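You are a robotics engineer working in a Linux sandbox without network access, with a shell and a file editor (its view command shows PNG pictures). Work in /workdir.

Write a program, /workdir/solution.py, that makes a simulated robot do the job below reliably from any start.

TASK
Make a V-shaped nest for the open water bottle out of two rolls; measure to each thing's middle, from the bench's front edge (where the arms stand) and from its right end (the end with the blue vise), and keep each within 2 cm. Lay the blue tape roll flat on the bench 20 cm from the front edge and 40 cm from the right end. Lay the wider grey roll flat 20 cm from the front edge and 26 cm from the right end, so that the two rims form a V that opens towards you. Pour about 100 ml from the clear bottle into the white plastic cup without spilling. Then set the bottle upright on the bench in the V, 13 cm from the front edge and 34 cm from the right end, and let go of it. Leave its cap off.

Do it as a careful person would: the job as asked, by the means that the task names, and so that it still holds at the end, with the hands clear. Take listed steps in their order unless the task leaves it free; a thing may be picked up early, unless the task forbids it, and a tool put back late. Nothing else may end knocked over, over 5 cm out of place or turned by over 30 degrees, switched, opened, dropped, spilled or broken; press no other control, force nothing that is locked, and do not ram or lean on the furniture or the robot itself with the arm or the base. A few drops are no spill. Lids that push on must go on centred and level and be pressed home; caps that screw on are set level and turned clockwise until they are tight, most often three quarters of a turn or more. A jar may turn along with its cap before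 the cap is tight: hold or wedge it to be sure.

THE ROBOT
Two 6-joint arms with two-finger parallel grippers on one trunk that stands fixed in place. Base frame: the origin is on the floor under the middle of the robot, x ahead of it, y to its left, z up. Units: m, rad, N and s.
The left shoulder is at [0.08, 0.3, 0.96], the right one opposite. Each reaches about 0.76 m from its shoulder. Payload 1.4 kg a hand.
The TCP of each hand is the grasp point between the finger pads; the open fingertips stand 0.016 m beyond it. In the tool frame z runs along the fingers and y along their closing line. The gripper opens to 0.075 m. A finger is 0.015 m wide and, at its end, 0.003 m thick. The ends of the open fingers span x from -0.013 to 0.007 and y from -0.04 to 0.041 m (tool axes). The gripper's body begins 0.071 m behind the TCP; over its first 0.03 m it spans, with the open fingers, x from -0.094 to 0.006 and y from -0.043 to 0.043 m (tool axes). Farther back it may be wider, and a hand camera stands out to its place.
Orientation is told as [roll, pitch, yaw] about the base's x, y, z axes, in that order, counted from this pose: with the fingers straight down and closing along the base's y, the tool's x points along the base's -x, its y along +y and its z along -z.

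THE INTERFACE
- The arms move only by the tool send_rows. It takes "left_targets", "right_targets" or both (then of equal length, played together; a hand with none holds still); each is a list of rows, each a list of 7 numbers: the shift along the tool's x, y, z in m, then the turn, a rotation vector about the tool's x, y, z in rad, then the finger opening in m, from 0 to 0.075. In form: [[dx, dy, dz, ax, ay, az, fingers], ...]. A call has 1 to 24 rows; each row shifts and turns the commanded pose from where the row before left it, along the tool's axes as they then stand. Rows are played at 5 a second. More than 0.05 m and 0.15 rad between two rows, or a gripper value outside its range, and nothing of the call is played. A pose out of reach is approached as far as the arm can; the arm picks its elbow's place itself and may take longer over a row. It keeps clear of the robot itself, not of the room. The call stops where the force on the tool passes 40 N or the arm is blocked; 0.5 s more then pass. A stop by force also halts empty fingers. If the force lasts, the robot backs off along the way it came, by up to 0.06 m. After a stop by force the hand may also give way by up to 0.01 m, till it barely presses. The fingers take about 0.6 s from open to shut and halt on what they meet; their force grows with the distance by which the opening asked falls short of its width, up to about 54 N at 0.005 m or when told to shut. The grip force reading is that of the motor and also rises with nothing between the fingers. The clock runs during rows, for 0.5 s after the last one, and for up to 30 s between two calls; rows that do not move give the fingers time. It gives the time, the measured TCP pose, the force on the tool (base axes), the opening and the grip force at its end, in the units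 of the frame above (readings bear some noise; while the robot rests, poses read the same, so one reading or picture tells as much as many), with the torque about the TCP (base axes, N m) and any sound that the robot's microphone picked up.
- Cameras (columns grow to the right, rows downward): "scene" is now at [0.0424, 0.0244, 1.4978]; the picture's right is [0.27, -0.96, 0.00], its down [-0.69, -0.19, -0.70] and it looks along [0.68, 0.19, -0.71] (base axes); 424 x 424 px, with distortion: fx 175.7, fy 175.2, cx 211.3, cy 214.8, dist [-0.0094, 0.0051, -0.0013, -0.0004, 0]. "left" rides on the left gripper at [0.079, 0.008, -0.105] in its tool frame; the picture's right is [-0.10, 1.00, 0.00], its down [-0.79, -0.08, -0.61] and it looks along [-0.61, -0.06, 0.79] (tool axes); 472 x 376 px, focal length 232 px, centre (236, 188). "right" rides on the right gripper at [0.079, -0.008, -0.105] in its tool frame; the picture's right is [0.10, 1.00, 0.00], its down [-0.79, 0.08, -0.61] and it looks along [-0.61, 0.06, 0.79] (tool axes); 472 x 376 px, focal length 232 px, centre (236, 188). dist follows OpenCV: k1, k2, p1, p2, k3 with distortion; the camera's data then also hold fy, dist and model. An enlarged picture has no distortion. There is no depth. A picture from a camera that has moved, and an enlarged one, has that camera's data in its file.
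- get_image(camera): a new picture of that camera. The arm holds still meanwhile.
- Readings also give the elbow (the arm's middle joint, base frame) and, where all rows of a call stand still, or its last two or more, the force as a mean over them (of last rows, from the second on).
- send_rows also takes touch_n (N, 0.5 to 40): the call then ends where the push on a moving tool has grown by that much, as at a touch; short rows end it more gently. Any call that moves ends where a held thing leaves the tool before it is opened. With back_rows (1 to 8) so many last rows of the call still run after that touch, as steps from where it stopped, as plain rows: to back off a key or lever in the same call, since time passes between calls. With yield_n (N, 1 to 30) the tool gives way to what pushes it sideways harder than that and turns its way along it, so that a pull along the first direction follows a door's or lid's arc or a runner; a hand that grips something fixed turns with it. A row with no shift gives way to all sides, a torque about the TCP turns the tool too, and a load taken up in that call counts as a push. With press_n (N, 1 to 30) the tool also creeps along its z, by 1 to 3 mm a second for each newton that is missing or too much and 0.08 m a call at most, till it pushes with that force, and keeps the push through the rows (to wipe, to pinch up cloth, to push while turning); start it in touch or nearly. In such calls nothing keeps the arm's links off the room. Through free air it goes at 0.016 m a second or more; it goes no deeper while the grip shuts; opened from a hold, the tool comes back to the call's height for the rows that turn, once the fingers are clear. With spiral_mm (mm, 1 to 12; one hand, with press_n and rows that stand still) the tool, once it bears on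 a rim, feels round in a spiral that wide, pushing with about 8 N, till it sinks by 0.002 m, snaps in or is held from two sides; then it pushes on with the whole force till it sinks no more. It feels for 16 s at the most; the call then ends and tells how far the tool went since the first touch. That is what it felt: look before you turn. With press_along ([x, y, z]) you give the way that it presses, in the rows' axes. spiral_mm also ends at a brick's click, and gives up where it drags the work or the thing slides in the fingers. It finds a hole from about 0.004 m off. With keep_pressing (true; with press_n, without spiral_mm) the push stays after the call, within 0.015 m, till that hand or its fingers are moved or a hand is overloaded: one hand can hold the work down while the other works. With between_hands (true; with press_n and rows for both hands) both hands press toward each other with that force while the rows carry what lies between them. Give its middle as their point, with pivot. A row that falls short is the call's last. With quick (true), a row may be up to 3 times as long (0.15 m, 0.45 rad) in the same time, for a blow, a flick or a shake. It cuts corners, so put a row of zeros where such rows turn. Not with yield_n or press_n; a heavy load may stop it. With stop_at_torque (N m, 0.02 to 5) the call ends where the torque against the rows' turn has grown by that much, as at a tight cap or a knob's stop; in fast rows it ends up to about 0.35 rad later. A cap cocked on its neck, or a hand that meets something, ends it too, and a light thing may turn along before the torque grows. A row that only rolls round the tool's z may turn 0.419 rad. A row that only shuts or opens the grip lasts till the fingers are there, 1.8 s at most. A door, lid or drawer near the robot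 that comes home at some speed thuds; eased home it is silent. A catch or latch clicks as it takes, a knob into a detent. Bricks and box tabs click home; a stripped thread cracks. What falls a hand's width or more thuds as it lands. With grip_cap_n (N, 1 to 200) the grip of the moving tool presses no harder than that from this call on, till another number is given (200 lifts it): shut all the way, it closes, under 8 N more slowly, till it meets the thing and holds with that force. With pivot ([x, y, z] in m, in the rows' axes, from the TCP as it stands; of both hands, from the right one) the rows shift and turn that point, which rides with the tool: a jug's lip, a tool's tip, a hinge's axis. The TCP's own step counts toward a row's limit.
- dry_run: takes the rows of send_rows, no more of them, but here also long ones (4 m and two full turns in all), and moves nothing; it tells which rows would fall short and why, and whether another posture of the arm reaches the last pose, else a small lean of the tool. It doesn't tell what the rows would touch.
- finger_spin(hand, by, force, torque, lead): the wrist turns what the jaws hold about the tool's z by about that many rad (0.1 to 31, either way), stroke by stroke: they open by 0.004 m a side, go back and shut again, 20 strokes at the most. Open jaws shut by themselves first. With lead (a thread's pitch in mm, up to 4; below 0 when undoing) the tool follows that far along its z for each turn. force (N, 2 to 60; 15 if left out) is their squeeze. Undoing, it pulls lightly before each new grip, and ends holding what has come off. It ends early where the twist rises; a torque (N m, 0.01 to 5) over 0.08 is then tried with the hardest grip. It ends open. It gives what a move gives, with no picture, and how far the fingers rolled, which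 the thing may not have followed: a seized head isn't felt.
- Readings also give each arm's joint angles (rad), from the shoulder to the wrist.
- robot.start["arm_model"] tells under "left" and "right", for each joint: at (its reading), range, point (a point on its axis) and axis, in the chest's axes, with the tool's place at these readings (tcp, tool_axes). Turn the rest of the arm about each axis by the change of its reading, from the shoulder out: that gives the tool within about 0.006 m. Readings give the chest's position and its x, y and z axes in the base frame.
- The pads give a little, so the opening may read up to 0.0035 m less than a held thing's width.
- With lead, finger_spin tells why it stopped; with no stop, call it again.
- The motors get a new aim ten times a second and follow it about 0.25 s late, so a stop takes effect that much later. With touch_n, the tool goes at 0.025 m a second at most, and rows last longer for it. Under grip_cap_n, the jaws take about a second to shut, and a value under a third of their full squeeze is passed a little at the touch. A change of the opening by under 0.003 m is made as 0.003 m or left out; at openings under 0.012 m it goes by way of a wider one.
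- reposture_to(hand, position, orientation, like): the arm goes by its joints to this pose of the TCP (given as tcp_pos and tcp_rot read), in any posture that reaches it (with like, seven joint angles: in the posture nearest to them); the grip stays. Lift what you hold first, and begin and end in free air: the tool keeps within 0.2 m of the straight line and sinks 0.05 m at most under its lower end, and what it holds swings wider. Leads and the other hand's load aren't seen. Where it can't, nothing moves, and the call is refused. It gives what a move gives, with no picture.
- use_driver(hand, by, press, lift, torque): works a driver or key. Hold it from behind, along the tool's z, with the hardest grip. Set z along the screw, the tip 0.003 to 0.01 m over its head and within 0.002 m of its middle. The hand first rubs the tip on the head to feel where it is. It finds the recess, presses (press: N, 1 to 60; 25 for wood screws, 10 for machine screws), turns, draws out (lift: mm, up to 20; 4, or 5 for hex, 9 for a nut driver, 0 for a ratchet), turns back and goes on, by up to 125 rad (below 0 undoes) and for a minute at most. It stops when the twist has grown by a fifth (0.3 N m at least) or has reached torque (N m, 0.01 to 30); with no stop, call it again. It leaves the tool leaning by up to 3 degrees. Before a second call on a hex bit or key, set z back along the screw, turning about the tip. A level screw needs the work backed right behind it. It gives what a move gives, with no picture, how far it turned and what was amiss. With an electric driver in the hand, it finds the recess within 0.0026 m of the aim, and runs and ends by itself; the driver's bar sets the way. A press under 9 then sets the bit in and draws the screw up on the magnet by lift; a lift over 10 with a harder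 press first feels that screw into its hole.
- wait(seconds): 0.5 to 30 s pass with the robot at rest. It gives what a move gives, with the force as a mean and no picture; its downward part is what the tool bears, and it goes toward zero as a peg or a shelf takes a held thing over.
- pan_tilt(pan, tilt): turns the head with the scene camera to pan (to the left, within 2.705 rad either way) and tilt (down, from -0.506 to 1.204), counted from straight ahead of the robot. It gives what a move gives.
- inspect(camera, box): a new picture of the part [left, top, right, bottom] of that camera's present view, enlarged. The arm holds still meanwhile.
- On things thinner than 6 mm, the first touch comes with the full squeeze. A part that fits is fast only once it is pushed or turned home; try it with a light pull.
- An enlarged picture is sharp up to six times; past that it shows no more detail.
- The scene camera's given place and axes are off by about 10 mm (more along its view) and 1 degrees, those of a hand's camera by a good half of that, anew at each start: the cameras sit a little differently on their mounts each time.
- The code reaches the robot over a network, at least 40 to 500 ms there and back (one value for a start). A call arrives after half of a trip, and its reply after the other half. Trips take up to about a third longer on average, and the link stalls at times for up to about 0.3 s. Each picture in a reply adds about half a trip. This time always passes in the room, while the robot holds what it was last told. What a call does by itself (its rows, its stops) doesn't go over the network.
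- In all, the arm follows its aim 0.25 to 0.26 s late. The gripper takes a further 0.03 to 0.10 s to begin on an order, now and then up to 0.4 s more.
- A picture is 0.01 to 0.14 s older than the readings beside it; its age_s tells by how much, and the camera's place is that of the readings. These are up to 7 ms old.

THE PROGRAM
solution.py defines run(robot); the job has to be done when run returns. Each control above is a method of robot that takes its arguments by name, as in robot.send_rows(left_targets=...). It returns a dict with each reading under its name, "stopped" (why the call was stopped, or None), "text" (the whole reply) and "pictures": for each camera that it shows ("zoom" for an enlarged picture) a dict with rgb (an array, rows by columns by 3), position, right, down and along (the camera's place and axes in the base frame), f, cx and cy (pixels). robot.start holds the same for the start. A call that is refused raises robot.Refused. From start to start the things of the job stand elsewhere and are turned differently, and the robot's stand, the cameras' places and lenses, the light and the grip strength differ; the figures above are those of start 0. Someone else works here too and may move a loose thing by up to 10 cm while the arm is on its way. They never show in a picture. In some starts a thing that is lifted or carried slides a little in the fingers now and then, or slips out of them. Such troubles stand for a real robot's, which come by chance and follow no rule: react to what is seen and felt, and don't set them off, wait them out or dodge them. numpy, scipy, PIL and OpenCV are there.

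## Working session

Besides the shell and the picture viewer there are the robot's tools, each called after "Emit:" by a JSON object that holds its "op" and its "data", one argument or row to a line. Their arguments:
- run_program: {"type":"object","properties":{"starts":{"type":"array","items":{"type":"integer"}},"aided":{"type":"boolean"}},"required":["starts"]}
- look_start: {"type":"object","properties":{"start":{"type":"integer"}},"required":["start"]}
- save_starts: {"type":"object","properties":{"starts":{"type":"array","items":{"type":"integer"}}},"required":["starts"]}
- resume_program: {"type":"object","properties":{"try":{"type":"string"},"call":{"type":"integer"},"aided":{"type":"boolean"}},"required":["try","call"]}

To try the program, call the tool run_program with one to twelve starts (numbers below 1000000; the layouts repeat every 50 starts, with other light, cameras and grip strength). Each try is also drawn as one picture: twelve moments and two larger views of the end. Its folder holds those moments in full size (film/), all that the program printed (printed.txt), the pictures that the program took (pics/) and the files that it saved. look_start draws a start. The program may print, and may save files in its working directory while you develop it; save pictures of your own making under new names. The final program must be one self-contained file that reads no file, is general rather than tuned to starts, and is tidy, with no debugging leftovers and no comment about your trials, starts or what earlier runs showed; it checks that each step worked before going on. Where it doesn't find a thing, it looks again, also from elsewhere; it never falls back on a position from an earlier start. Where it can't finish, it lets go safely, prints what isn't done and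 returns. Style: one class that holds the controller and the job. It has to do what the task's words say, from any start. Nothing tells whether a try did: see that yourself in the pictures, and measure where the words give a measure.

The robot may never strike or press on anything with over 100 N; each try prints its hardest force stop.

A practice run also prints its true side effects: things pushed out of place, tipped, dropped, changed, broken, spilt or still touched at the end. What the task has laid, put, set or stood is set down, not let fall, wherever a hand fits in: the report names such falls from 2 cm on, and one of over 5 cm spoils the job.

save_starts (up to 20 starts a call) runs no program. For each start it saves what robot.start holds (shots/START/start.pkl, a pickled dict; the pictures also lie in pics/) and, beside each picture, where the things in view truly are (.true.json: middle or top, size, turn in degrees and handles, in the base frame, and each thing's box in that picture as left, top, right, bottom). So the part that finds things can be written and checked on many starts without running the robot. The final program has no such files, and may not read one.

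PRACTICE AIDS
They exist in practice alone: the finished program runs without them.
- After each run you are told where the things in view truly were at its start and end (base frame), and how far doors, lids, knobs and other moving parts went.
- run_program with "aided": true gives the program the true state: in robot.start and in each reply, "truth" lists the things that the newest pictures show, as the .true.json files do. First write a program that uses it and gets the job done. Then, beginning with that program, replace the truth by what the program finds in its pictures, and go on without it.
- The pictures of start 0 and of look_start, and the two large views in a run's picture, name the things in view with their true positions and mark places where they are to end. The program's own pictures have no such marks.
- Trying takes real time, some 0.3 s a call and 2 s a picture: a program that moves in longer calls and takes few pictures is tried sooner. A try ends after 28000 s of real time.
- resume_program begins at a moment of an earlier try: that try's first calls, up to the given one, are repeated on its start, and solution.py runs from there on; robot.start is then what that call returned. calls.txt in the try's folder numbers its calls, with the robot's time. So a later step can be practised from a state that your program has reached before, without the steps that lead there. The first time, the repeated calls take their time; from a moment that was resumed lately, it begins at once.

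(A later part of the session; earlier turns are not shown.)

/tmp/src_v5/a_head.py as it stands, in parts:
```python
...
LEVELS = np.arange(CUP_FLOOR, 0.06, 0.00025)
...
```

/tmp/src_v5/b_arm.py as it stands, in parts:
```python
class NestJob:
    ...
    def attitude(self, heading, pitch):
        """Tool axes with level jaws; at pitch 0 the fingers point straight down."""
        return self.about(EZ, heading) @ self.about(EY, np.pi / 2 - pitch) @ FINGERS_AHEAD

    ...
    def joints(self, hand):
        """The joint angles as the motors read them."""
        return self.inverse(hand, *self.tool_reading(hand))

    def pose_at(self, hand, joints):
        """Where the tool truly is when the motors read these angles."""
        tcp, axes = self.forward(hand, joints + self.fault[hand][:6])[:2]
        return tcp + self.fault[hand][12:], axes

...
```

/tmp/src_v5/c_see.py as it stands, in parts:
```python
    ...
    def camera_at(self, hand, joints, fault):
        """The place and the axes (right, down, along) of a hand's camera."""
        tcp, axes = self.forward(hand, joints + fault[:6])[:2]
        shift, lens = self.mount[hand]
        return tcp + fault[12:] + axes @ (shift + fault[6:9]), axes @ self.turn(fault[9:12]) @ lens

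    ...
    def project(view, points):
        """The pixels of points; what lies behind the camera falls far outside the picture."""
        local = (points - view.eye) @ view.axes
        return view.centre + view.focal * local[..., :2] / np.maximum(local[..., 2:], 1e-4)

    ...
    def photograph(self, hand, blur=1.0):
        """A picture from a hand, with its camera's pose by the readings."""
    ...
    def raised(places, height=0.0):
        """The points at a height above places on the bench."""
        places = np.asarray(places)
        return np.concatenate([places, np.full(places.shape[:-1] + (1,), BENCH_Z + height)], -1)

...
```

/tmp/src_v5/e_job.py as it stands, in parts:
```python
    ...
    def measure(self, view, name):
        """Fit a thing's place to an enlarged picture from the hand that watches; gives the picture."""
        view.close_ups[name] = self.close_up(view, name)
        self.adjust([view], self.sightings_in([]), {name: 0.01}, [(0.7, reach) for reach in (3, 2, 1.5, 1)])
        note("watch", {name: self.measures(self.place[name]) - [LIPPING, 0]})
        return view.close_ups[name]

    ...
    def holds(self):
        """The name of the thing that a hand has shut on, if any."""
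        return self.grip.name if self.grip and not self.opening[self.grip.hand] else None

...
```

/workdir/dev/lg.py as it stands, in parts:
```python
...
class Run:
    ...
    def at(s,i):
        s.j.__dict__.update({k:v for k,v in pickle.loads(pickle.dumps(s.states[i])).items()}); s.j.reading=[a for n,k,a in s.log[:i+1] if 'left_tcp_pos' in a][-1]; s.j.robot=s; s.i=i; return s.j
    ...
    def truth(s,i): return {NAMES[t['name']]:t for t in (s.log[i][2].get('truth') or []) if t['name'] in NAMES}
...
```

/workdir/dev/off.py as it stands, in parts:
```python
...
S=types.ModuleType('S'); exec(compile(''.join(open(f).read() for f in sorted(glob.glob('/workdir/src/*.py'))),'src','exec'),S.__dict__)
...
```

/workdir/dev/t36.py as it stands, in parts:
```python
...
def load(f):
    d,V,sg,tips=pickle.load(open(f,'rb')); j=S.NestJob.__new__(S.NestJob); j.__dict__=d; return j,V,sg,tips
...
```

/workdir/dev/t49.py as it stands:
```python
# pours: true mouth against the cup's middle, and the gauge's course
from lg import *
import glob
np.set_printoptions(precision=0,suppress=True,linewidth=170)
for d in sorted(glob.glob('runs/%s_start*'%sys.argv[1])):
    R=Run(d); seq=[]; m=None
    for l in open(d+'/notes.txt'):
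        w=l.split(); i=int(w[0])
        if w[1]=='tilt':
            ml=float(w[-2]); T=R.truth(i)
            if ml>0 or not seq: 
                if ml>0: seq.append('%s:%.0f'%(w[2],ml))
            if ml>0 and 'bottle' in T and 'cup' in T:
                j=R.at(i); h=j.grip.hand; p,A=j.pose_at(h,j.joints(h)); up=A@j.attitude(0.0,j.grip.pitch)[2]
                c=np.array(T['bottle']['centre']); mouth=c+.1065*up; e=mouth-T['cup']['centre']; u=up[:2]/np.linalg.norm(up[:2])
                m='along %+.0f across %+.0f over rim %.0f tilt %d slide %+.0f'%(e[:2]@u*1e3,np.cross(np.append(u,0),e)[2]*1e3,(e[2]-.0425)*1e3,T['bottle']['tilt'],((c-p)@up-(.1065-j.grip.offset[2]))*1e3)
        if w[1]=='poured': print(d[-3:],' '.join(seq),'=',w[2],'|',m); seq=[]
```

```bash
cd /workdir; export PYTHONPATH=dev:$PYTHONPATH OMP_NUM_THREADS=1 OPENBLAS_NUM_THREADS=1; cat > /tmp/q.py <<'E'
from lg import *
np.set_printoptions(precision=1,suppress=True,linewidth=170)
R=Run('024:435')
for i in range(244,366):
    n,k,r=R.log[i]
    T=R.truth(i)
    if n=='get_image' or n=='inspect':
        j=R.at(i)
        if j.grip and 'bottle' in T:
            h=j.grip.hand; p,A=j.pose_at(h,j.joints(h)); up=A@j.attitude(0.0,j.grip.pitch)[2]
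            c=np.array(T['bottle']['centre'])
            print(i,n,k.get('camera'),'c',c*1e3,'tilt',T['bottle']['tilt'],'own tilt %.1f'%np.degrees(np.arccos(up[2])),'local',(c-p)@A@j.attitude(0.0,j.grip.pitch).T*1e3,'off',j.grip.offset*1e3, 'w',j.reading[h+'_gripper_width'], T.get('cup',{}).get('centre'))
print(R.truth(355))
E
python /tmp/q.py
```

```text
251 get_image right c [ 421. -168.  966.] tilt 0 own tilt 0.3 local [ 79.3  -9.4 -19.5] off [  0.    0.  101.7] w 0.0749 [0.583, 0.09, 0.903]
252 get_image left c [ 421. -168.  966.] tilt 0 own tilt 0.3 local [ 79.3  -9.4 -19.5] off [  0.    0.  101.7] w 0.0749 [0.583, 0.09, 0.903]
254 get_image left c [ 421. -168.  966.] tilt 0 own tilt 0.2 local [64.  -4.2  3. ] off [  0.    0.  101.7] w 0.0749 [0.583, 0.09, 0.903]
257 get_image left c [ 421. -168.  966.] tilt 0 own tilt 0.2 local [36.9 -2.6  3.8] off [  0.    0.  101.7] w 0.0749 [0.583, 0.09, 0.903]
260 get_image left c [ 421. -168.  966.] tilt 0 own tilt 0.1 local [ 2.5 -3.3  2.6] off [  0.    0.  101.7] w 0.0749 [0.583, 0.09, 0.903]
262 get_image left c [ 422. -168.  967.] tilt 0 own tilt 0.3 local [-4.9 -9.1  4.2] off [  0.    0.  101.7] w 0.0632 [0.583, 0.09, 0.903]
265 get_image left c [ 421. -168.  975.] tilt 1 own tilt 1.0 local [ -5.9 -10.1   1.5] off [  0.    0.  102.8] w 0.0632 [0.583, 0.09, 0.903]
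266 get_image right c [ 421. -168.  975.] tilt 1 own tilt 1.0 local [ -5.9 -10.1   1.5] off [  0.    0.  102.8] w 0.0632 [0.583, 0.09, 0.903]
270 get_image right c [437. -61. 977.] tilt 2 own tilt 0.2 local [ -6.6 -10.6   1.6] off [  0.    0.  102.8] w 0.0624 [0.583, 0.09, 0.903]
274 get_image right c [438.  42. 979.] tilt 1 own tilt 0.3 local [ -8.  -10.6   3.5] off [  0.    0.  102.8] w 0.0624 [0.583, 0.09, 0.903]
278 get_image right c [466. 121. 978.] tilt 1 own tilt 0.1 local [-10.1  -9.2   1.6] off [  0.    0.  102.8] w 0.0616 [0.583, 0.09, 0.903]
282 get_image right c [511. 186. 973.] tilt 2 own tilt 0.5 local [-11.3  -7.1  -1.1] off [  0.    0.  102.8] w 0.0616 [0.583, 0.09, 0.903]
286 get_image right c [572. 213. 978.] tilt 2 own tilt 0.2 local [-12.4  -6.5  -0.5] off [  0.    0.  102.8] w 0.0616 [0.583, 0.09, 0.903]
290 get_image left c [616. 213. 977.] tilt 2 own tilt 0.2 local [-12.7  -4.6   0.8] off [  0.    0.  102.8] w 0.0616 [0.583, 0.09, 0.903]
291 get_image right c [616. 213. 977.] tilt 2 own tilt 0.2 local [-12.7  -4.6   0.8] off [  0.    0.  102.8] w 0.0616 [0.583, 0.09, 0.903]
296 get_image right c [ 620.  219. 1000.] tilt 54 own tilt 55.6 local [-12.    0.6  -3. ] off [  0.    0.  102.8] w 0.0616 [0.583, 0.09, 0.903]
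297 inspect right c [ 620.  219. 1000.] tilt 54 own tilt 55.6 local [-12.    0.6  -3. ] off [  0.    0.  102.8] w 0.0616 [0.583, 0.09, 0.903]
298 get_image left c [ 620.  219. 1000.] tilt 54 own tilt 55.6 local [-12.    0.6  -3. ] off [  0.    0.  102.8] w 0.0616 [0.583, 0.09, 0.903]
301 inspect right c [ 620.  220. 1000.] tilt 58 own tilt 59.6 local [-11.9   1.2  -2.8] off [  0.    0.  102.8] w 0.0616 [0.583, 0.09, 0.903]
304 inspect right c [ 620.  219. 1001.] tilt 63 own tilt 63.9 local [-11.9   1.8  -3.4] off [  0.    0.  102.8] w 0.0616 [0.583, 0.09, 0.903]
307 inspect right c [621. 221. 999.] tilt 66 own tilt 67.6 local [-11.3   2.   -4.4] off [  0.    0.  102.8] w 0.0616 [0.583, 0.09, 0.903]
310 inspect right c [ 621.  220. 1000.] tilt 69 own tilt 70.4 local [-11.6   1.4  -3.6] off [  0.    0.  102.8] w 0.0616 [0.583, 0.09, 0.903]
313 inspect right c [ 621.  221. 1001.] tilt 72 own tilt 73.2 local [-12.    2.5  -4.1] off [  0.    0.  102.8] w 0.0616 [0.583, 0.09, 0.903]
316 inspect right c [ 621.  220. 1001.] tilt 74 own tilt 75.2 local [-11.4   1.9  -3.6] off [  0.    0.  102.8] w 0.0616 [0.583, 0.09, 0.903]
319 inspect right c [ 621.  220. 1000.] tilt 75 own tilt 76.5 local [-11.2   2.   -4.3] off [  0.    0.  102.8] w 0.0616 [0.583, 0.09, 0.903]
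322 inspect right c [ 621.  220. 1001.] tilt 77 own tilt 78.3 local [-10.8   2.2  -4.1] off [  0.    0.  102.8] w 0.0616 [0.583, 0.09, 0.903]
325 inspect right c [ 621.  220. 1002.] tilt 78 own tilt 79.8 local [-11.3   2.8  -4.4] off [  0.    0.  102.8] w 0.0616 [0.583, 0.09, 0.903]
328 inspect right c [ 622.  220. 1003.] tilt 80 own tilt 81.5 local [-11.    3.1  -4.4] off [  0.    0.  102.8] w 0.0616 [0.583, 0.09, 0.903]
331 inspect right c [ 621.  221. 1003.] tilt 82 own tilt 83.1 local [-11.4   3.1  -4.4] off [  0.    0.  102.8] w 0.0616 [0.583, 0.09, 0.903]
333 inspect right c [ 621.  221. 1003.] tilt 82 own tilt 83.1 local [-11.4   3.2  -4.4] off [  0.    0.  102.8] w 0.0616 [0.583, 0.09, 0.903]
335 inspect right c [ 621.  221. 1003.] tilt 82 own tilt 83.1 local [-11.4   3.4  -4.4] off [  0.    0.  102.8] w 0.0616 [0.583, 0.09, 0.903]
337 inspect right c [ 621.  221. 1003.] tilt 82 own tilt 83.1 local [-11.3   3.4  -4.4] off [  0.    0.  102.8] w 0.0616 [0.583, 0.09, 0.903]
339 inspect right c [ 621.  220. 1003.] tilt 82 own tilt 83.1 local [-10.6   3.2  -3.6] off [  0.    0.  102.8] w 0.0616 [0.583, 0.09, 0.903]
342 inspect right c [ 621.  220. 1003.] tilt 83 own tilt 84.0 local [-11.1   2.5  -4.1] off [  0.    0.  102.8] w 0.0616 [0.583, 0.09, 0.903]
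344 inspect right c [ 621.  220. 1003.] tilt 83 own tilt 84.1 local [-11.1   2.6  -4.1] off [  0.    0.  102.8] w 0.0616 [0.583, 0.09, 0.903]
346 inspect right c [ 621.  220. 1003.] tilt 83 own tilt 84.1 local [-11.    2.6  -4.1] off [  0.    0.  102.8] w 0.0616 [0.583, 0.09, 0.903]
349 inspect right c [ 621.  220. 1009.] tilt 84 own tilt 85.0 local [-11.    3.2  -4.2] off [  0.    0.  102.8] w 0.0616 [0.583, 0.09, 0.903]
351 inspect right c [ 621.  220. 1009.] tilt 84 own tilt 85.0 local [-11.    3.4  -4.2] off [  0.    0.  102.8] w 0.0616 [0.583, 0.09, 0.903]
353 inspect right c [ 621.  220. 1009.] tilt 84 own tilt 85.0 local [-11.1   3.5  -4.2] off [  0.    0.  102.8] w 0.0616 [0.583, 0.09, 0.903]
355 inspect right c [ 621.  220. 1009.] tilt 84 own tilt 85.0 local [-11.1   3.6  -4.1] off [  0.    0.  102.8] w 0.0616 [0.583, 0.09, 0.903]
360 inspect right c [617. 211. 977.] tilt 2 own tilt 0.5 local [-12.7  -6.   -2.7] off [  0.    0.  102.8] w 0.0616 [0.583, 0.09, 0.903]
361 inspect right c [617. 211. 977.] tilt 2 own tilt 0.5 local [-12.7  -6.   -2.7] off [  0.    0.  102.8] w 0.0616 [0.583, 0.09, 0.903]
362 inspect right c [617. 211. 977.] tilt 2 own tilt 0.5 local [-12.7  -6.   -2.7] off [  0.    0.  102.8] w 0.0616 [0.583, 0.09, 0.903]
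365 get_image right c [618. 211. 978.] tilt 2 own tilt 0.5 local [-12.2  -6.   -2. ] off [  0.    0.  102.8] w 0.0616 [0.583, 0.09, 0.903]
{'tape': {'name': "painter's tape roll", 'centre': [0.574, -0.009, 0.878], 'size': [0.112, 0.112, 0.036], 'yaw': -114.0, 'tilt': 0, 'foot_top_z': [0.86, 0.896]}, 'grey': {'name': 'edge banding roll', 'centre': [0.573, -0.146, 0.871], 'size': [0.14, 0.14, 0.022], 'yaw': -73.0, 'tilt': 0, 'foot_top_z': [0.86, 0.882]}, 'bottle': {'name': 'water bottle', 'centre': [0.621, 0.22, 1.009], 'size': [0.064, 0.064, 0.213], 'yaw': 138.0, 'tilt': 84, 'foot_top_z': [0.958, 1.06]}, 'cup': {'name': 'empty mixing cup', 'centre': [0.583, 0.09, 0.903], 'size': [0.084, 0.082, 0.085], 'yaw': 50.0, 'tilt': 0, 'foot_top_z': [0.86, 0.945]}}
```

```bash
cd /workdir; export PYTHONPATH=dev:$PYTHONPATH OMP_NUM_THREADS=1 OPENBLAS_NUM_THREADS=1; sed -n 322,340p runs/024_start426/calls.txt | cut -c1-100; cat dev/t18.py
```

```text
322 499.3 s get_image
323 502.4 s send_rows
324 504.4 s send_rows
325 506.5 s send_rows
326 508.3 s send_rows
327 508.5 s get_image
328 509.6 s inspect
329 509.9 s get_image
330 511.2 s send_rows
331 513.3 s wait
332 513.5 s inspect
333 515.7 s send_rows
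334 517.8 s send_rows
335 519.4 s send_rows
336 519.6 s inspect
337 519.9 s inspect
338 520.2 s inspect
339 523.1 s send_rows
340 525.3 s send_rows
from lg import *
# montage of pictures: run:start:i,i,i ...
ims=[]
for a in sys.argv[2:]:
    r,s,I=a.split(':'); R=Run(r+':'+s)
    for i in map(int,I.split(',')):
        while 'pictures' not in R.log[i][2] or not R.log[i][2]['pictures']: i+=1
        im=R.pic(i); cv2.putText(im,'%s:%d'%(s,i),(4,16),0,.55,(255,255,0),1); ims.append(im)
c=int(sys.argv[1]); ims+=[ims[0]*0]*(-len(ims)%c)
M=np.vstack([np.hstack(ims[i:i+c]) for i in range(0,len(ims),c)]); k=min(1,1420/M.shape[1])
cv2.imwrite('/tmp/a.png',cv2.resize(M,None,fx=k,fy=k,interpolation=cv2.INTER_AREA)[...,::-1])
```

```bash
cd /workdir; export PYTHONPATH=dev:$PYTHONPATH OMP_NUM_THREADS=1 OPENBLAS_NUM_THREADS=1; python dev/t18.py 3 024:426:327,328,332 024:435:296,298,355
```

```text
(no output)
```

View /tmp/a.png

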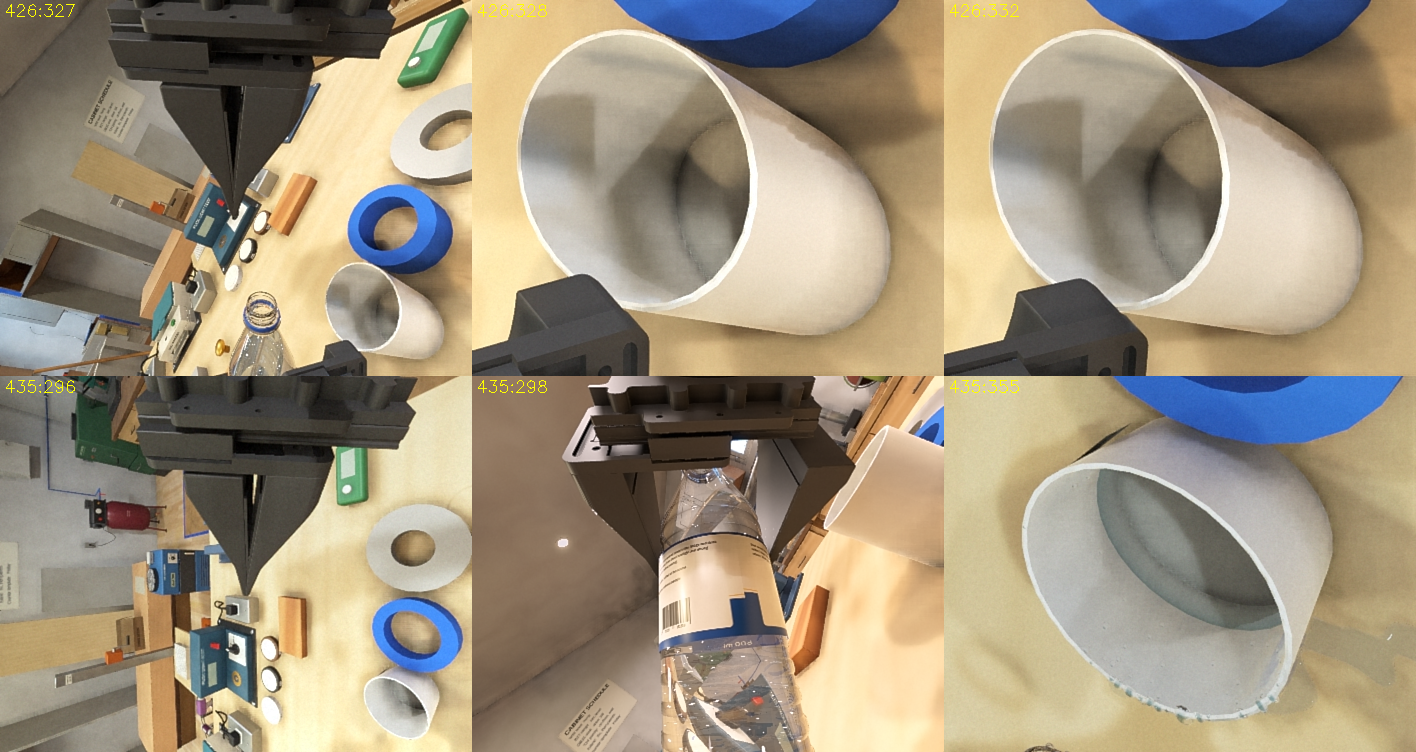

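```bash
cd /workdir; export PYTHONPATH=dev:$PYTHONPATH OMP_NUM_THREADS=1 OPENBLAS_NUM_THREADS=1; for s in 435 429 423 416 406 434; do echo $s $(grep -E " level " runs/024_start$s/notes.txt | awk '$4>0.02{printf "%s:%s:%s ",$1,$3,$4}'); done; python dev/t49.py 018; python dev/t49.py 017 | head; ls runs | cut -c1-3 | uniq -c | tr '\n' ' '
```

```text
435 331:[11.0]:0.05968 333:[13.8]:0.06299 335:[15.5]:0.0656 337:[17.3]:0.08047 339:[17.3]:0.08993 342:[19.5]:0.07844 344:[20.5]:0.08827 346:[20.5]:0.09023 349:[23.5]:0.07678 351:[26.8]:0.08228 353:[27.5]:0.08515 355:[27.5]:0.08576 360:[28.0]:0.09228 361:[28.0]:0.09387 362:[28.0]:0.09362
429 625:[13.0]:0.05168 627:[15.3]:0.06015 629:[18.3]:0.06116 631:[19.3]:0.06218 633:[19.5]:0.06798 636:[19.8]:0.06005 639:[25.5]:0.04971 641:[26.3]:0.04481 643:[27.8]:0.06052 645:[28.5]:0.06605 647:[30.0]:0.08114 652:[30.0]:0.08653 653:[30.3]:0.08498 654:[30.3]:0.08847
423 343:[9.0]:0.06689 345:[14.5]:0.0681 347:[16.0]:0.06429 349:[15.3]:0.07603 351:[16.0]:0.07313 353:[17.3]:0.08221 356:[21.0]:0.07135 358:[23.3]:0.07318 360:[24.5]:0.07604 362:[25.0]:0.07591 364:[25.0]:0.07748 367:[25.3]:0.0796 370:[26.0]:0.08458 372:[26.0]:0.08401 375:[26.0]:0.07978 378:[28.0]:0.08011 380:[29.5]:0.07944 385:[29.8]:0.0871 386:[29.8]:0.08724 387:[29.8]:0.08467
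416 415:[5.3]:0.03187 417:[8.3]:0.02025 420:[13.8]:0.0535 422:[16.5]:0.06029 424:[16.0]:0.0692 426:[16.5]:0.05454 428:[17.5]:0.05521 430:[17.8]:0.06236 433:[19.5]:0.06971 435:[21.3]:0.06475 437:[20.8]:0.07308 439:[23.8]:0.08573 441:[23.8]:0.08716 444:[26.3]:0.0813 446:[27.8]:0.07577 448:[29.3]:0.08137 453:[30.3]:0.08889 454:[30.3]:0.08915 455:[30.3]:0.08998
406 339:[11.5]:0.06898 341:[13.8]:0.05775 343:[14.8]:0.0683 345:[15.3]:0.06669 347:[17.3]:0.07299 349:[17.3]:0.07804 352:[19.8]:0.07422 354:[20.8]:0.07417 356:[21.5]:0.07253 358:[22.3]:0.07436 360:[22.3]:0.06768 363:[25.3]:0.07325 365:[27.0]:0.07831 367:[27.3]:0.082 370:[27.0]:0.07786 373:[27.5]:0.07639 375:[29.0]:0.07888 380:[29.5]:0.0845 381:[29.5]:0.08371 382:[29.5]:0.08303
434 387:[5.8]:0.02425 389:[7.5]:0.0307 391:[10.8]:0.05622 393:[9.8]:0.06527 395:[10.8]:0.06838 397:[12.3]:0.08612 400:[14.5]:0.08408 402:[16.3]:0.08237 404:[16.8]:0.08288 406:[17.0]:0.09036 409:[21.5]:0.08344 411:[23.8]:0.08309 413:[26.3]:0.08594 415:[26.8]:0.08576 417:[27.3]:0.08488 419:[27.3]:0.08661 422:[27.8]:0.0916 424:[27.8]:0.09174 429:[27.8]:0.09204 430:[27.8]:0.09273 431:[28.0]:0.09248
200 84:45 85.2:73 85.87:89 86.17:100 = 102.3 | along -22 across -6 over rim 81 tilt 86 slide -6
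208 80:19 81.2:43 82.4:65 83.28:84 83.69:91 83.99:95 = 96.02 | along -14 across -8 over rim 80 tilt 84 slide +1
209 82:76 82.59:77 83.16:98 = 101.3 | along -15 across -4 over rim 81 tilt 85 slide -1
211 80:21 81.2:51 82.4:75 83.02:80 83.51:96 = 96.02 | along -14 across -7 over rim 76 tilt 83 slide +10
230 82:65 82.88:89 83.18:103 = 105.1 | along -18 across -10 over rim 67 tilt 84 slide +1
240 80:52 81.2:90 81.5:90 81.8:101 = 103.4 | along -13 across -10 over rim 82 tilt 82 slide +3
301 76:21 77.2:30 78.4:56 79.51:84 79.92:85 80.3:100 = 101.6 | along -12 across -5 over rim 81 tilt 81 slide +9
302 84:50 85.2:67 86.03:90 86.33:101 = 105.5 | along -10 across -10 over rim 76 tilt 87 slide +9
312 84:61 84.98:76 85.57:87 85.91:99 = 99.16 | along -7 across -10 over rim 79 tilt 86 slide +13
313 78:50 79.2:70 79.95:71 80.67:102 = 103 | along -11 across -13 over rim 74 tilt 81 slide +6
317 82:29 57.2:29 58.4:29 59.6:29 60.8:29 62:29 63.2:29 64.4:29 65.6:29 66.8:29 68:29 69.2:29 70.4:29 71.6:29 72.8:29 74:29 75.2:29 76.4:29 77.6:29 78.8:29 80:29 81.2:29 82.4:29 83.6:57 84.68:84 85.09:99 = 102 | along -20 across -11 over rim 78 tilt 85 slide -4
322 78:31 79.2:49 80.4:69 81.17:90 81.47:91 81.77:95 = 97.07 | along -20 across -8 over rim 80 tilt 81 slide -4
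      1 002       1 005       3 006       1 007       1 008       1 009      12 010       2 011       4 012       8 013       1 014       1 015       1 016       1 017      12 018       1 019       1 020       1 021       1 022       1 023      12 024 Traceback (most recent call last):
  File "/workdir/dev/t49.py", line 6, in <module>
    R=Run(d); seq=[]; m=None
  File "/workdir/dev/lg.py", line 7, in __init__
    s.log,s.notes=pickle.load(open(s.dir+'/log.pkl','rb')); s.states,d=pickle.load(open(s.dir+'/state.pkl','rb'))
                              ~~~~^^^^^^^^^^^^^^^^^^^^^^^
FileNotFoundError: [Errno 2] No such file or directory: 'runs/017_start200/log.pkl'
```

```bash
cd /workdir; export PYTHONPATH=dev:$PYTHONPATH OMP_NUM_THREADS=1 OPENBLAS_NUM_THREADS=1; python dev/t18.py 4 024:435:331,333,349,351 024:429:625,639 024:423:343,345 024:416:420 024:406:339 024:434:409,411
```

```text
(no output)
```

View /tmp/a.png

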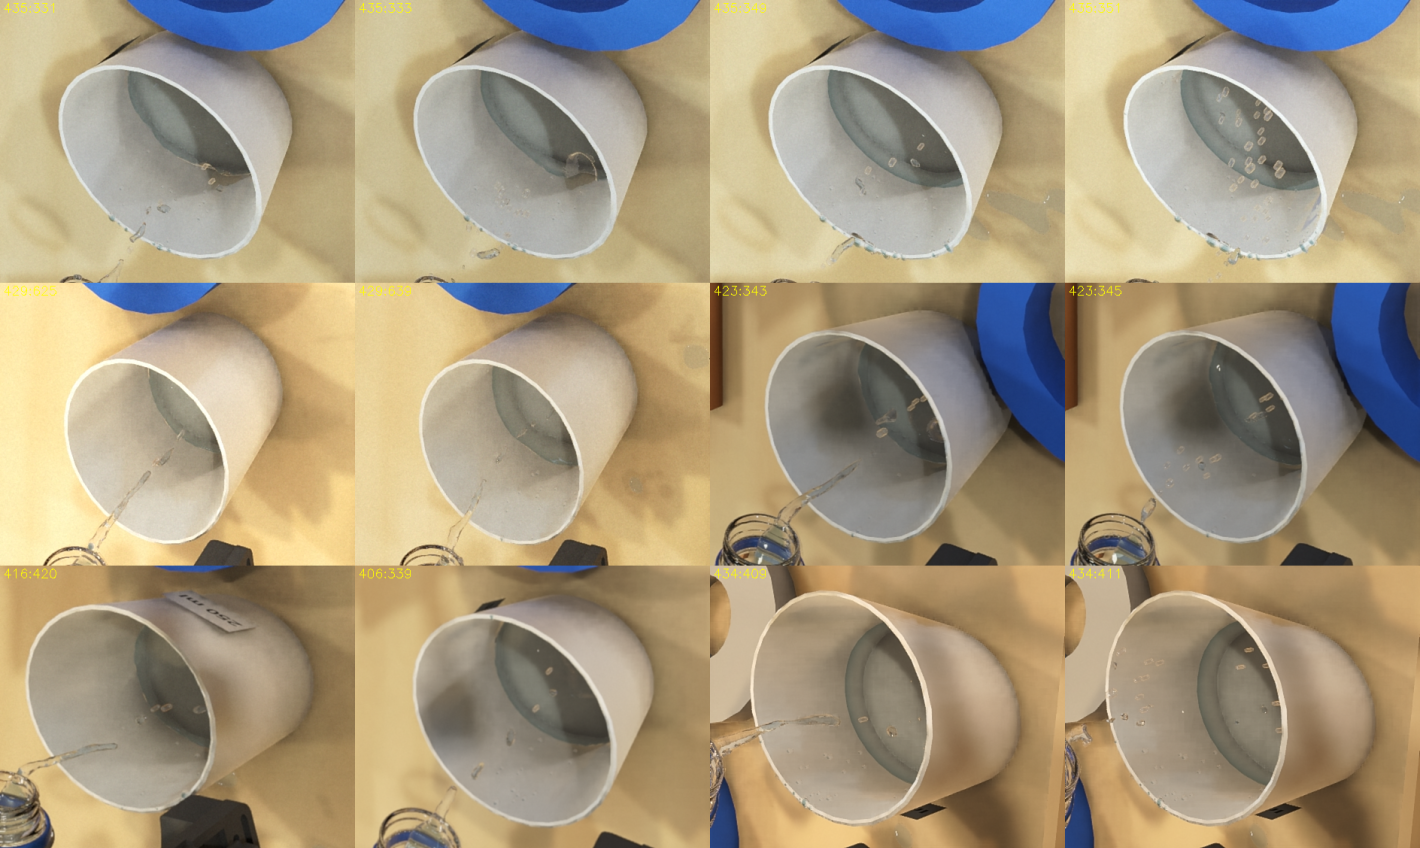

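```bash
cd /workdir; export PYTHONPATH=dev:$PYTHONPATH OMP_NUM_THREADS=1 OPENBLAS_NUM_THREADS=1; cat > /tmp/q.py <<'E'
from lg import *
np.set_printoptions(precision=1,suppress=True,linewidth=170)
for run,i,pts in (('024:429',625,[(122,348),(160,298),(199,251),(218,235)]),('024:423',343,[(100,308),(150,275),(193,243)]),('024:434',409,[(11,229),(90,208),(170,203)]),('024:416',420,[(37,271),(90,250),(153,239)]),('024:435',331,[(148,365),(185,308),(217,278)])):
    R=Run(run); j=R.at(i); P=R.log[i][2]['pictures']['zoom']; w=R.log[i][1]['camera']
    eye,ax=j.camera_at(w,j.joints(w),j.fault[w])
    h=j.grip.hand; p,A=j.pose_at(h,j.joints(h)); up=A@j.attitude(0.0,j.grip.pitch)[2]
    T=R.truth(i); c=np.array(T['bottle']['centre']); cup=np.array(T['cup']['centre'])
    sh=np.append(j.place['cup']-cup[:2],0); c=c+sh; cup=cup+sh
    mouth=c+.1065*up; u=np.append(up[:2],0); u/=np.linalg.norm(u); n=np.cross(u,[0,0,1.])
    out=[]
    for x,y in pts:
        ray=ax@np.array([((471-x)-P['cx'])/P['f'],((375-y)-P['cy'])/P['f'],1]); t=(mouth-eye)@n/(ray@n); X=eye+t*ray
        out.append(np.array([(X-mouth)@u,X[2]-.945])*1e3)
    print(run,'cond %.2f'%(ray@n/np.linalg.norm(ray)),'mouth',(mouth[2]-.945)*1e3,out)
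E
python /tmp/q.py
```

```text
024:429 cond -0.35 mouth 69.00587166346727 [array([ 0.8, 55.5]), array([ 4.7, 33.6]), array([7.4, 8.3]), array([ 6. , -5.6])]
024:423 cond -0.39 mouth 63.72703167588478 [array([ 2. , 50.2]), array([ 1.8, 25.4]), array([2.8, 1.1])]
024:434 cond -0.38 mouth 69.13783993617496 [array([ 3.5, 57. ]), array([10.2, 32.7]), array([11.3, -1. ])]
024:416 cond -0.53 mouth 72.37196221763365 [array([ 5.1, 59.5]), array([ 5.5, 38.2]), array([ 1.6, 10.3])]
024:435 cond -0.07 mouth 70.88399016754387 [array([-11. ,  34.8]), array([ 4.2, 16.3]), array([ -7.6, -27.5])]
```

```bash
cd /workdir; export PYTHONPATH=dev:$PYTHONPATH OMP_NUM_THREADS=1 OPENBLAS_NUM_THREADS=1; cat dev/off.py | head -30; cat dev/rec.py; cat > dev/t50.py <<'E'
# cache of unwrapped cup walls for every gauge picture
from lg import *
import glob
out={}
for d in sorted(glob.glob('runs/018_start*')+glob.glob('runs/024_start*')+[g for a in sys.argv[1:] for g in glob.glob('runs/%s_start*'%a)]):
    R=Run(d); S.note=lambda *a:None
    lv={}; tl={}
    for l in open(d+'/notes.txt'):
        w=l.split()
        if w[1]=='level': lv[int(w[0])]=(float(w[2][1:-1]),float(w[3]))
    if not lv: continue
    frames=[]; view=None
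    for i in range(min(lv)-6,max(lv)+1):
        n,k,r=R.log[i]
        if n=='get_image' and R.log[i+1][0]=='inspect' and i+1 not in lv:
            j=R.at(i)
            if j.holds()=='bottle' and any(i+d_ in lv for d_ in range(3,8)):
                view=j.photograph(k['camera']); view.leeway=0.0; first=i+1
            else: continue
        if n=='inspect' and view is not None and (i in lv or i==first):
            j=R.at(i-1); close=j.measure(view,'cup'); found=j.place['cup']
            angles=np.arctan2(*(found-view.eye[:2])[::-1])+np.linspace(-.5,.5,41); heights=S.LEVELS[:,None,None]
            wall=np.c_[np.cos(angles),np.sin(angles),0*angles]*(S.CUP_INSIDE+S.CUP_FLARE*heights)
            px=np.float32(j.project(close,j.raised(found)+wall+heights*S.EZ))
            T=R.truth(i)
            frames.append((i,i==first,lv.get(i),T.get('bottle',{}).get('tilt'),cv2.remap(close.image,px,None,cv2.INTER_LINEAR)))
    out[d[-12:]]=frames; print(d,len(frames),flush=True)
pickle.dump(out,open('/tmp/walls.pkl','wb'))
E
time python dev/t50.py | tr '\n' ' '
```

```text
import sys,glob,pickle,time,types; sys.path.insert(0,'/workdir/dev')
import numpy as np, cv2
from ov import truth; from mont import mont
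np.set_printoptions(precision=3,suppress=True,linewidth=200)
S=types.ModuleType('S'); exec(compile(''.join(open(f).read() for f in sorted(glob.glob('/workdir/src/*.py'))),'src','exec'),S.__dict__)
class Fake:
    def __init__(s,run): s.log,s.notes=pickle.load(open(run+'/log.pkl','rb')); s.start=s.log[0][2]; s.cur=None
    def get_image(s,camera): return s.cur
def views_of(run,n=None):
    r=Fake(run); j=S.NestJob(r); V=[]
    for name,k,a in r.log[1:]:
        if 'left_tcp_pos' in a: j.reading=a
        if name=='get_image':
            r.cur=a; V.append(j.photograph(k['camera'])); V[-1].rgb=a['pictures'][k['camera']]['rgb']
            if len(V)==n: break
    return j,V
def overlay(j,v,k=2,names=None,crop=None,mask=True):
    im=cv2.resize(v.rgb,None,fx=k,fy=k,interpolation=cv2.INTER_CUBIC)
    if mask:
        m=cv2.resize(v.free.astype(np.uint8),None,fx=k,fy=k,interpolation=cv2.INTER_NEAREST)==0; im[m,1]=im[m,1]//2+60
    P=[j.outline(n,j.place[n],v.eye,48)[0] for n in (names or j.place)]+[j.raised(j.on_bench(np.outer(np.arange(0,.9,.015),e))) for e in np.eye(2)]
    for u in j.project(v,np.vstack(P)):
        if abs(u).max()<2000: cv2.circle(im,tuple(int(round(x)) for x in (u+.5)*k-.5),1,(255,0,0),-1)
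    if crop:
        c=((j.project(v,j.raised(j.place[crop[0]],S.HEIGHT[crop[0]]/2))+.5)*k).astype(int); h=crop[1]; im=np.pad(im,((2*h,2*h),(2*h,2*h),(0,0))); c=np.clip(c,-h,None); im=im[c[1]+h:c[1]+3*h,c[0]+h:c[0]+3*h]
    return np.ascontiguousarray(im[::-1,::-1])
STARTS=[100,101,102,103,104,105,106,108,109,111]


# ---- dev recorder
import pickle as _pk, traceback as _tb, copy as _cp
_R=[None]; _QUIET=("watch","width","level","tilt")
def _f(a):
    if isinstance(a,dict): return ' '.join('%s=%s'%(k,_f(v)) for k,v in a.items())
    if isinstance(a,np.ndarray): return str((a*1000).round(1).tolist() if np.abs(a).max()<1 else a.round(1).tolist()).replace(' ','')
    return '%.4g'%a if isinstance(a,(float,np.floating)) else str(a)
def note(*a):
    t='%d %s'%(len(_R[0].log)-1,' '.join(map(_f,a))); _R[0].notes.append(t)
class _Rec:
    def __init__(s, r): s.r=r; s.start=r.start; s.Refused=r.Refused; s.log=[('start',{},r.start)]; s.notes=[]; s.job=None; s.states={}
    def __getattr__(s, n):
        def f(**k):
            a=getattr(s.r,n)(**k); s.log.append((n,k,a))
            j=s.job; s.states[len(s.log)-1]=_cp.deepcopy({x:getattr(j,x,None) for x in ('aim','command','trim','load','fault','place','grip','opening','bench','final','poured')})
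            return a
        return f
def run(robot):
    r=_R[0]=_Rec(robot); job=r.job=NestJob(r)
    try: job.work()
    except Exception: print(''.join(_tb.format_exc().splitlines(True)[-7:]))
    finally:
        _pk.dump((r.log,r.notes),open('log.pkl','wb')); open('notes.txt','w').write('\n'.join(r.notes)+'\n')
        _pk.dump((r.states,{k:v for k,v in job.__dict__.items() if k!='robot'}),open('state.pkl','wb'))
runs/018_start200 29 runs/018_start208 32 runs/018_start209 23 runs/018_start211 34 runs/018_start230 24 runs/018_start240 24 runs/018_start301 31 runs/018_start302 27 runs/018_start312 31 runs/018_start313 27 runs/018_start317 52 runs/018_start322 26 runs/024_start404 29 runs/024_start406 29 runs/024_start407 32 runs/024_start410 31 runs/024_start415 30 runs/024_start416 28 runs/024_start423 32 runs/024_start426 5 runs/024_start429 25 runs/024_start434 31 runs/024_start435 26 
real	1m14.293s
user	1m6.671s
sys	0m6.920s
```

```bash
cd /workdir; export PYTHONPATH=dev:$PYTHONPATH OMP_NUM_THREADS=1 OPENBLAS_NUM_THREADS=1; cat > /tmp/q.py <<'E'
from off import *
from scipy import ndimage
W=pickle.load(open('/tmp/walls.pkl','rb'))
rows=[];A=[];B=[]
for name,F in W.items():
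    cols=[];c2=[]
    for i,first,lv,tilt,w in F:
        L=np.log(w+10)
        if first: before=L; continue
        ch=np.median(L-before,axis=1); cr=np.median((L-before)@[-1,.5,.5],axis=1)
        cols.append(ch); c2.append(cr)
    a=np.clip(128+np.array(cols).transpose(1,0,2)*350,0,255)[::-1]; b=np.clip(128+np.array(c2).T*900,0,255)[::-1]
    im=np.hstack([cv2.resize(np.uint8(a),(85,224),interpolation=0),np.repeat(cv2.resize(np.uint8(b),(85,224),interpolation=0)[...,None],3,2),np.zeros((224,6,3),np.uint8)])
    cv2.putText(im,name[-3:],(2,12),0,.45,(255,255,0)); rows.append(im)
rows+=[rows[0]*0]*(-len(rows)%8)
cv2.imwrite('/tmp/a.png',np.vstack([np.hstack(rows[i:i+8]) for i in range(0,len(rows),8)])[...,::-1])
E
python /tmp/q.py
```

```text
(no output)
```

View /tmp/a.png

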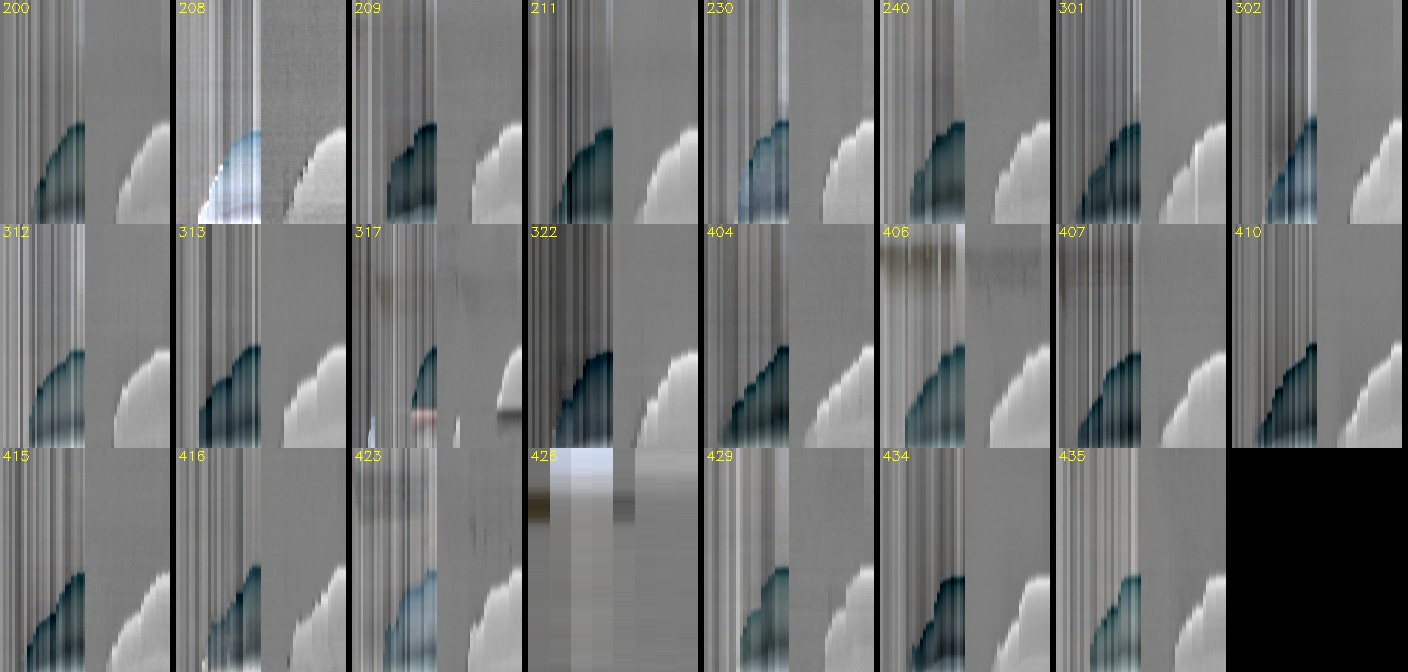

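```bash
cd /workdir; export PYTHONPATH=dev:$PYTHONPATH OMP_NUM_THREADS=1 OPENBLAS_NUM_THREADS=1; cat > /tmp/q.py <<'E'
from off import *
from scipy import ndimage
W=pickle.load(open('/tmp/walls.pkl','rb'))
for name,F in W.items():
    wat=[];sh=[]
    for i,first,lv,tilt,w in F:
        L=np.log(w+10)
        if first: before=L; continue
        ch=np.median(L-before,axis=1); st=-12.5*ndimage.gaussian_filter1d(ch,5,order=1,axis=0)
        true=lv[1]>.04
        if true: wat.append(st[int(round((lv[0]/1e3-.004)/.00025))])
        ok=S.LEVELS>(lv[0]/1e3+.005 if true else .014)
        s=st[ok]; k=np.abs(s@[-1,0,1]).argmax(); sh.append(s[k])
    sh=np.array(sh); k=np.abs(sh@[-1,0,1]).argmax()
    print(name[-3:],'water',np.mean(wat,0) if wat else None,'shadow',sh[k])
for d in ([-1,.5,.5],[-1,1,0],[-1,1.2,-.2],[-1,1.4,-.4],[-1,1.6,-.6]):
    T=[];N=[]
    for name,F in W.items():
        for i,first,lv,tilt,w in F:
            L=np.log(w+10)@d
            if first: before=L; continue
            ch=np.median(L-before,axis=1); st=-12.5*ndimage.gaussian_filter1d(ch,5,order=1)
            true=lv[1]>.03
            if true and lv[0]>10: T.append(st.max())
            ok=S.LEVELS>(lv[0]/1e3+.005 if true else .014); N.append(st[ok].max())
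    print(d,'true',np.percentile(T,[0,1,10,50]),'false',np.percentile(N,[50,90,99,100]))
E
python /tmp/q.py
```

```text
200 water [-0.202 -0.137 -0.127] shadow [-0.02  -0.028 -0.033]
208 water [-0.003  0.057  0.105] shadow [0.014 0.016 0.039]
209 water [-0.238 -0.165 -0.148] shadow [-0.026 -0.035 -0.042]
211 water [-0.237 -0.163 -0.152] shadow [0.002 0.007 0.012]
230 water [-0.167 -0.093 -0.069] shadow [ 0.01   0.005 -0.002]
240 water [-0.213 -0.143 -0.131] shadow [-0.013 -0.018 -0.024]
301 water [-0.197 -0.129 -0.113] shadow [-0.006 -0.012 -0.017]
302 water [-0.163 -0.099 -0.072] shadow [0.032 0.021 0.007]
312 water [-0.213 -0.142 -0.124] shadow [ 0.014  0.006 -0.001]
313 water [-0.242 -0.166 -0.149] shadow [-0.    -0.004 -0.008]
317 water [-0.149 -0.081 -0.06 ] shadow [0.028 0.034 0.046]
322 water [-0.189 -0.118 -0.095] shadow [ 0.008  0.    -0.01 ]
404 water [-0.256 -0.177 -0.163] shadow [-0.003  0.004  0.012]
406 water [-0.224 -0.154 -0.139] shadow [-0.035 -0.052 -0.101]
407 water [-0.242 -0.167 -0.15 ] shadow [-0.002  0.004  0.021]
410 water [-0.271 -0.193 -0.175] shadow [ 0.001 -0.003 -0.005]
415 water [-0.237 -0.161 -0.143] shadow [-0.011 -0.013 -0.021]
416 water [-0.182 -0.118 -0.099] shadow [-0.003 -0.008 -0.011]
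423 water [-0.111 -0.053 -0.023] shadow [0.007 0.027 0.034]
426 water None shadow [0.108 0.121 0.153]
429 water [-0.192 -0.127 -0.118] shadow [-0.014 -0.015 -0.031]
434 water [-0.249 -0.175 -0.155] shadow [-0.005 -0.002  0.001]
435 water [-0.226 -0.152 -0.138] shadow [ 0.007  0.004 -0.001]
[-1, 0.5, 0.5] true [0.045 0.051 0.064 0.082] false [0.002 0.006 0.011 0.027]
[-1, 1, 0] true [0.037 0.043 0.055 0.072] false [0.002 0.004 0.007 0.009]
[-1, 1.2, -0.2] true [0.03  0.041 0.051 0.069] false [0.002 0.004 0.007 0.009]
[-1, 1.4, -0.4] true [0.025 0.035 0.047 0.065] false [0.002 0.005 0.008 0.01 ]
[-1, 1.6, -0.6] true [0.022 0.024 0.041 0.061] false [0.003 0.005 0.01  0.011]
```

```bash
cd /workdir; export PYTHONPATH=dev:$PYTHONPATH OMP_NUM_THREADS=1 OPENBLAS_NUM_THREADS=1; grep -E "MOVE|POUR|TROUBLE|places|find bottle" runs/024_start424/notes.txt | cut -c1-160; tail -60 runs/024_start424/calls.txt | grep get_image | awk '{printf $1" "}'; echo; cat runs/024_start*/notes.txt runs/018_start*/notes.txt | grep " find " | awk '{print $3, $5}' | sort -k1,1 -k2,2n | awk '{a[$1]=a[$1]" "substr($2,1,4); n[$1]++} END{for(k in a){split(a[k],b," "); s=""; for(i=1;i<=24;i++) s=s" "b[i]; print k,n[k],s,"| med",b[int(n[k]/2)]}}'
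```

```text
23 find bottle 12 0.6617 [72.0,402.0]
23 places bottle=[74.5,407.3] tape=[199.7,622.8] grey=[157.8,165.7] cup=[189.7,477.7]
23 MOVE bottle left [0.0,80.0] 0 [74.5,407.3,166.0,750.0] 0.4372
103 find bottle 4 0.4711 [162.4,746.8]
103 places bottle=[166.4,749.0] tape=[200.4,622.7] grey=[158.2,165.3] cup=[189.7,477.5]
103 MOVE cup left [0.0,52.0] -0.038 [189.7,477.5,66.0,690.0] 0.5371
170 find bottle 4 0.3276 [163.4,749.8]
182 find bottle 8 0.3613 [162.4,746.8]
194 find bottle 12 0.3719 [163.4,746.8]
137 140 150 161 164 167 170 173 176 179 182 185 188 191 194 
tape 211  0.53 0.55 0.57 0.58 0.58 0.62 0.65 0.66 0.67 0.68 0.68 0.69 0.69 0.70 0.70 0.71 0.71 0.71 0.72 0.73 0.74 0.75 0.76 0.76 | med 0.89
grey 211  0.37 0.38 0.38 0.43 0.44 0.48 0.53 0.54 0.55 0.62 0.62 0.64 0.66 0.68 0.69 0.71 0.71 0.72 0.72 0.72 0.72 0.73 0.74 0.74 | med 0.82
cup 211  0.29 0.36 0.37 0.5 0.53 0.53 0.55 0.55 0.56 0.56 0.57 0.57 0.57 0.57 0.58 0.58 0.58 0.59 0.60 0.60 0.60 0.60 0.60 0.60 | med 0.66
bottle 211  0.26 0.31 0.32 0.33 0.36 0.36 0.37 0.39 0.40 0.42 0.43 0.43 0.44 0.44 0.46 0.46 0.46 0.46 0.47 0.47 0.47 0.48 0.48 0.49 | med 0.64
```

```bash
cd /workdir; export PYTHONPATH=dev:$PYTHONPATH OMP_NUM_THREADS=1 OPENBLAS_NUM_THREADS=1; python dev/t18.py 3 024:424:161,164,167,170,173,176,179,182,191
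```

```text
(no output)
```

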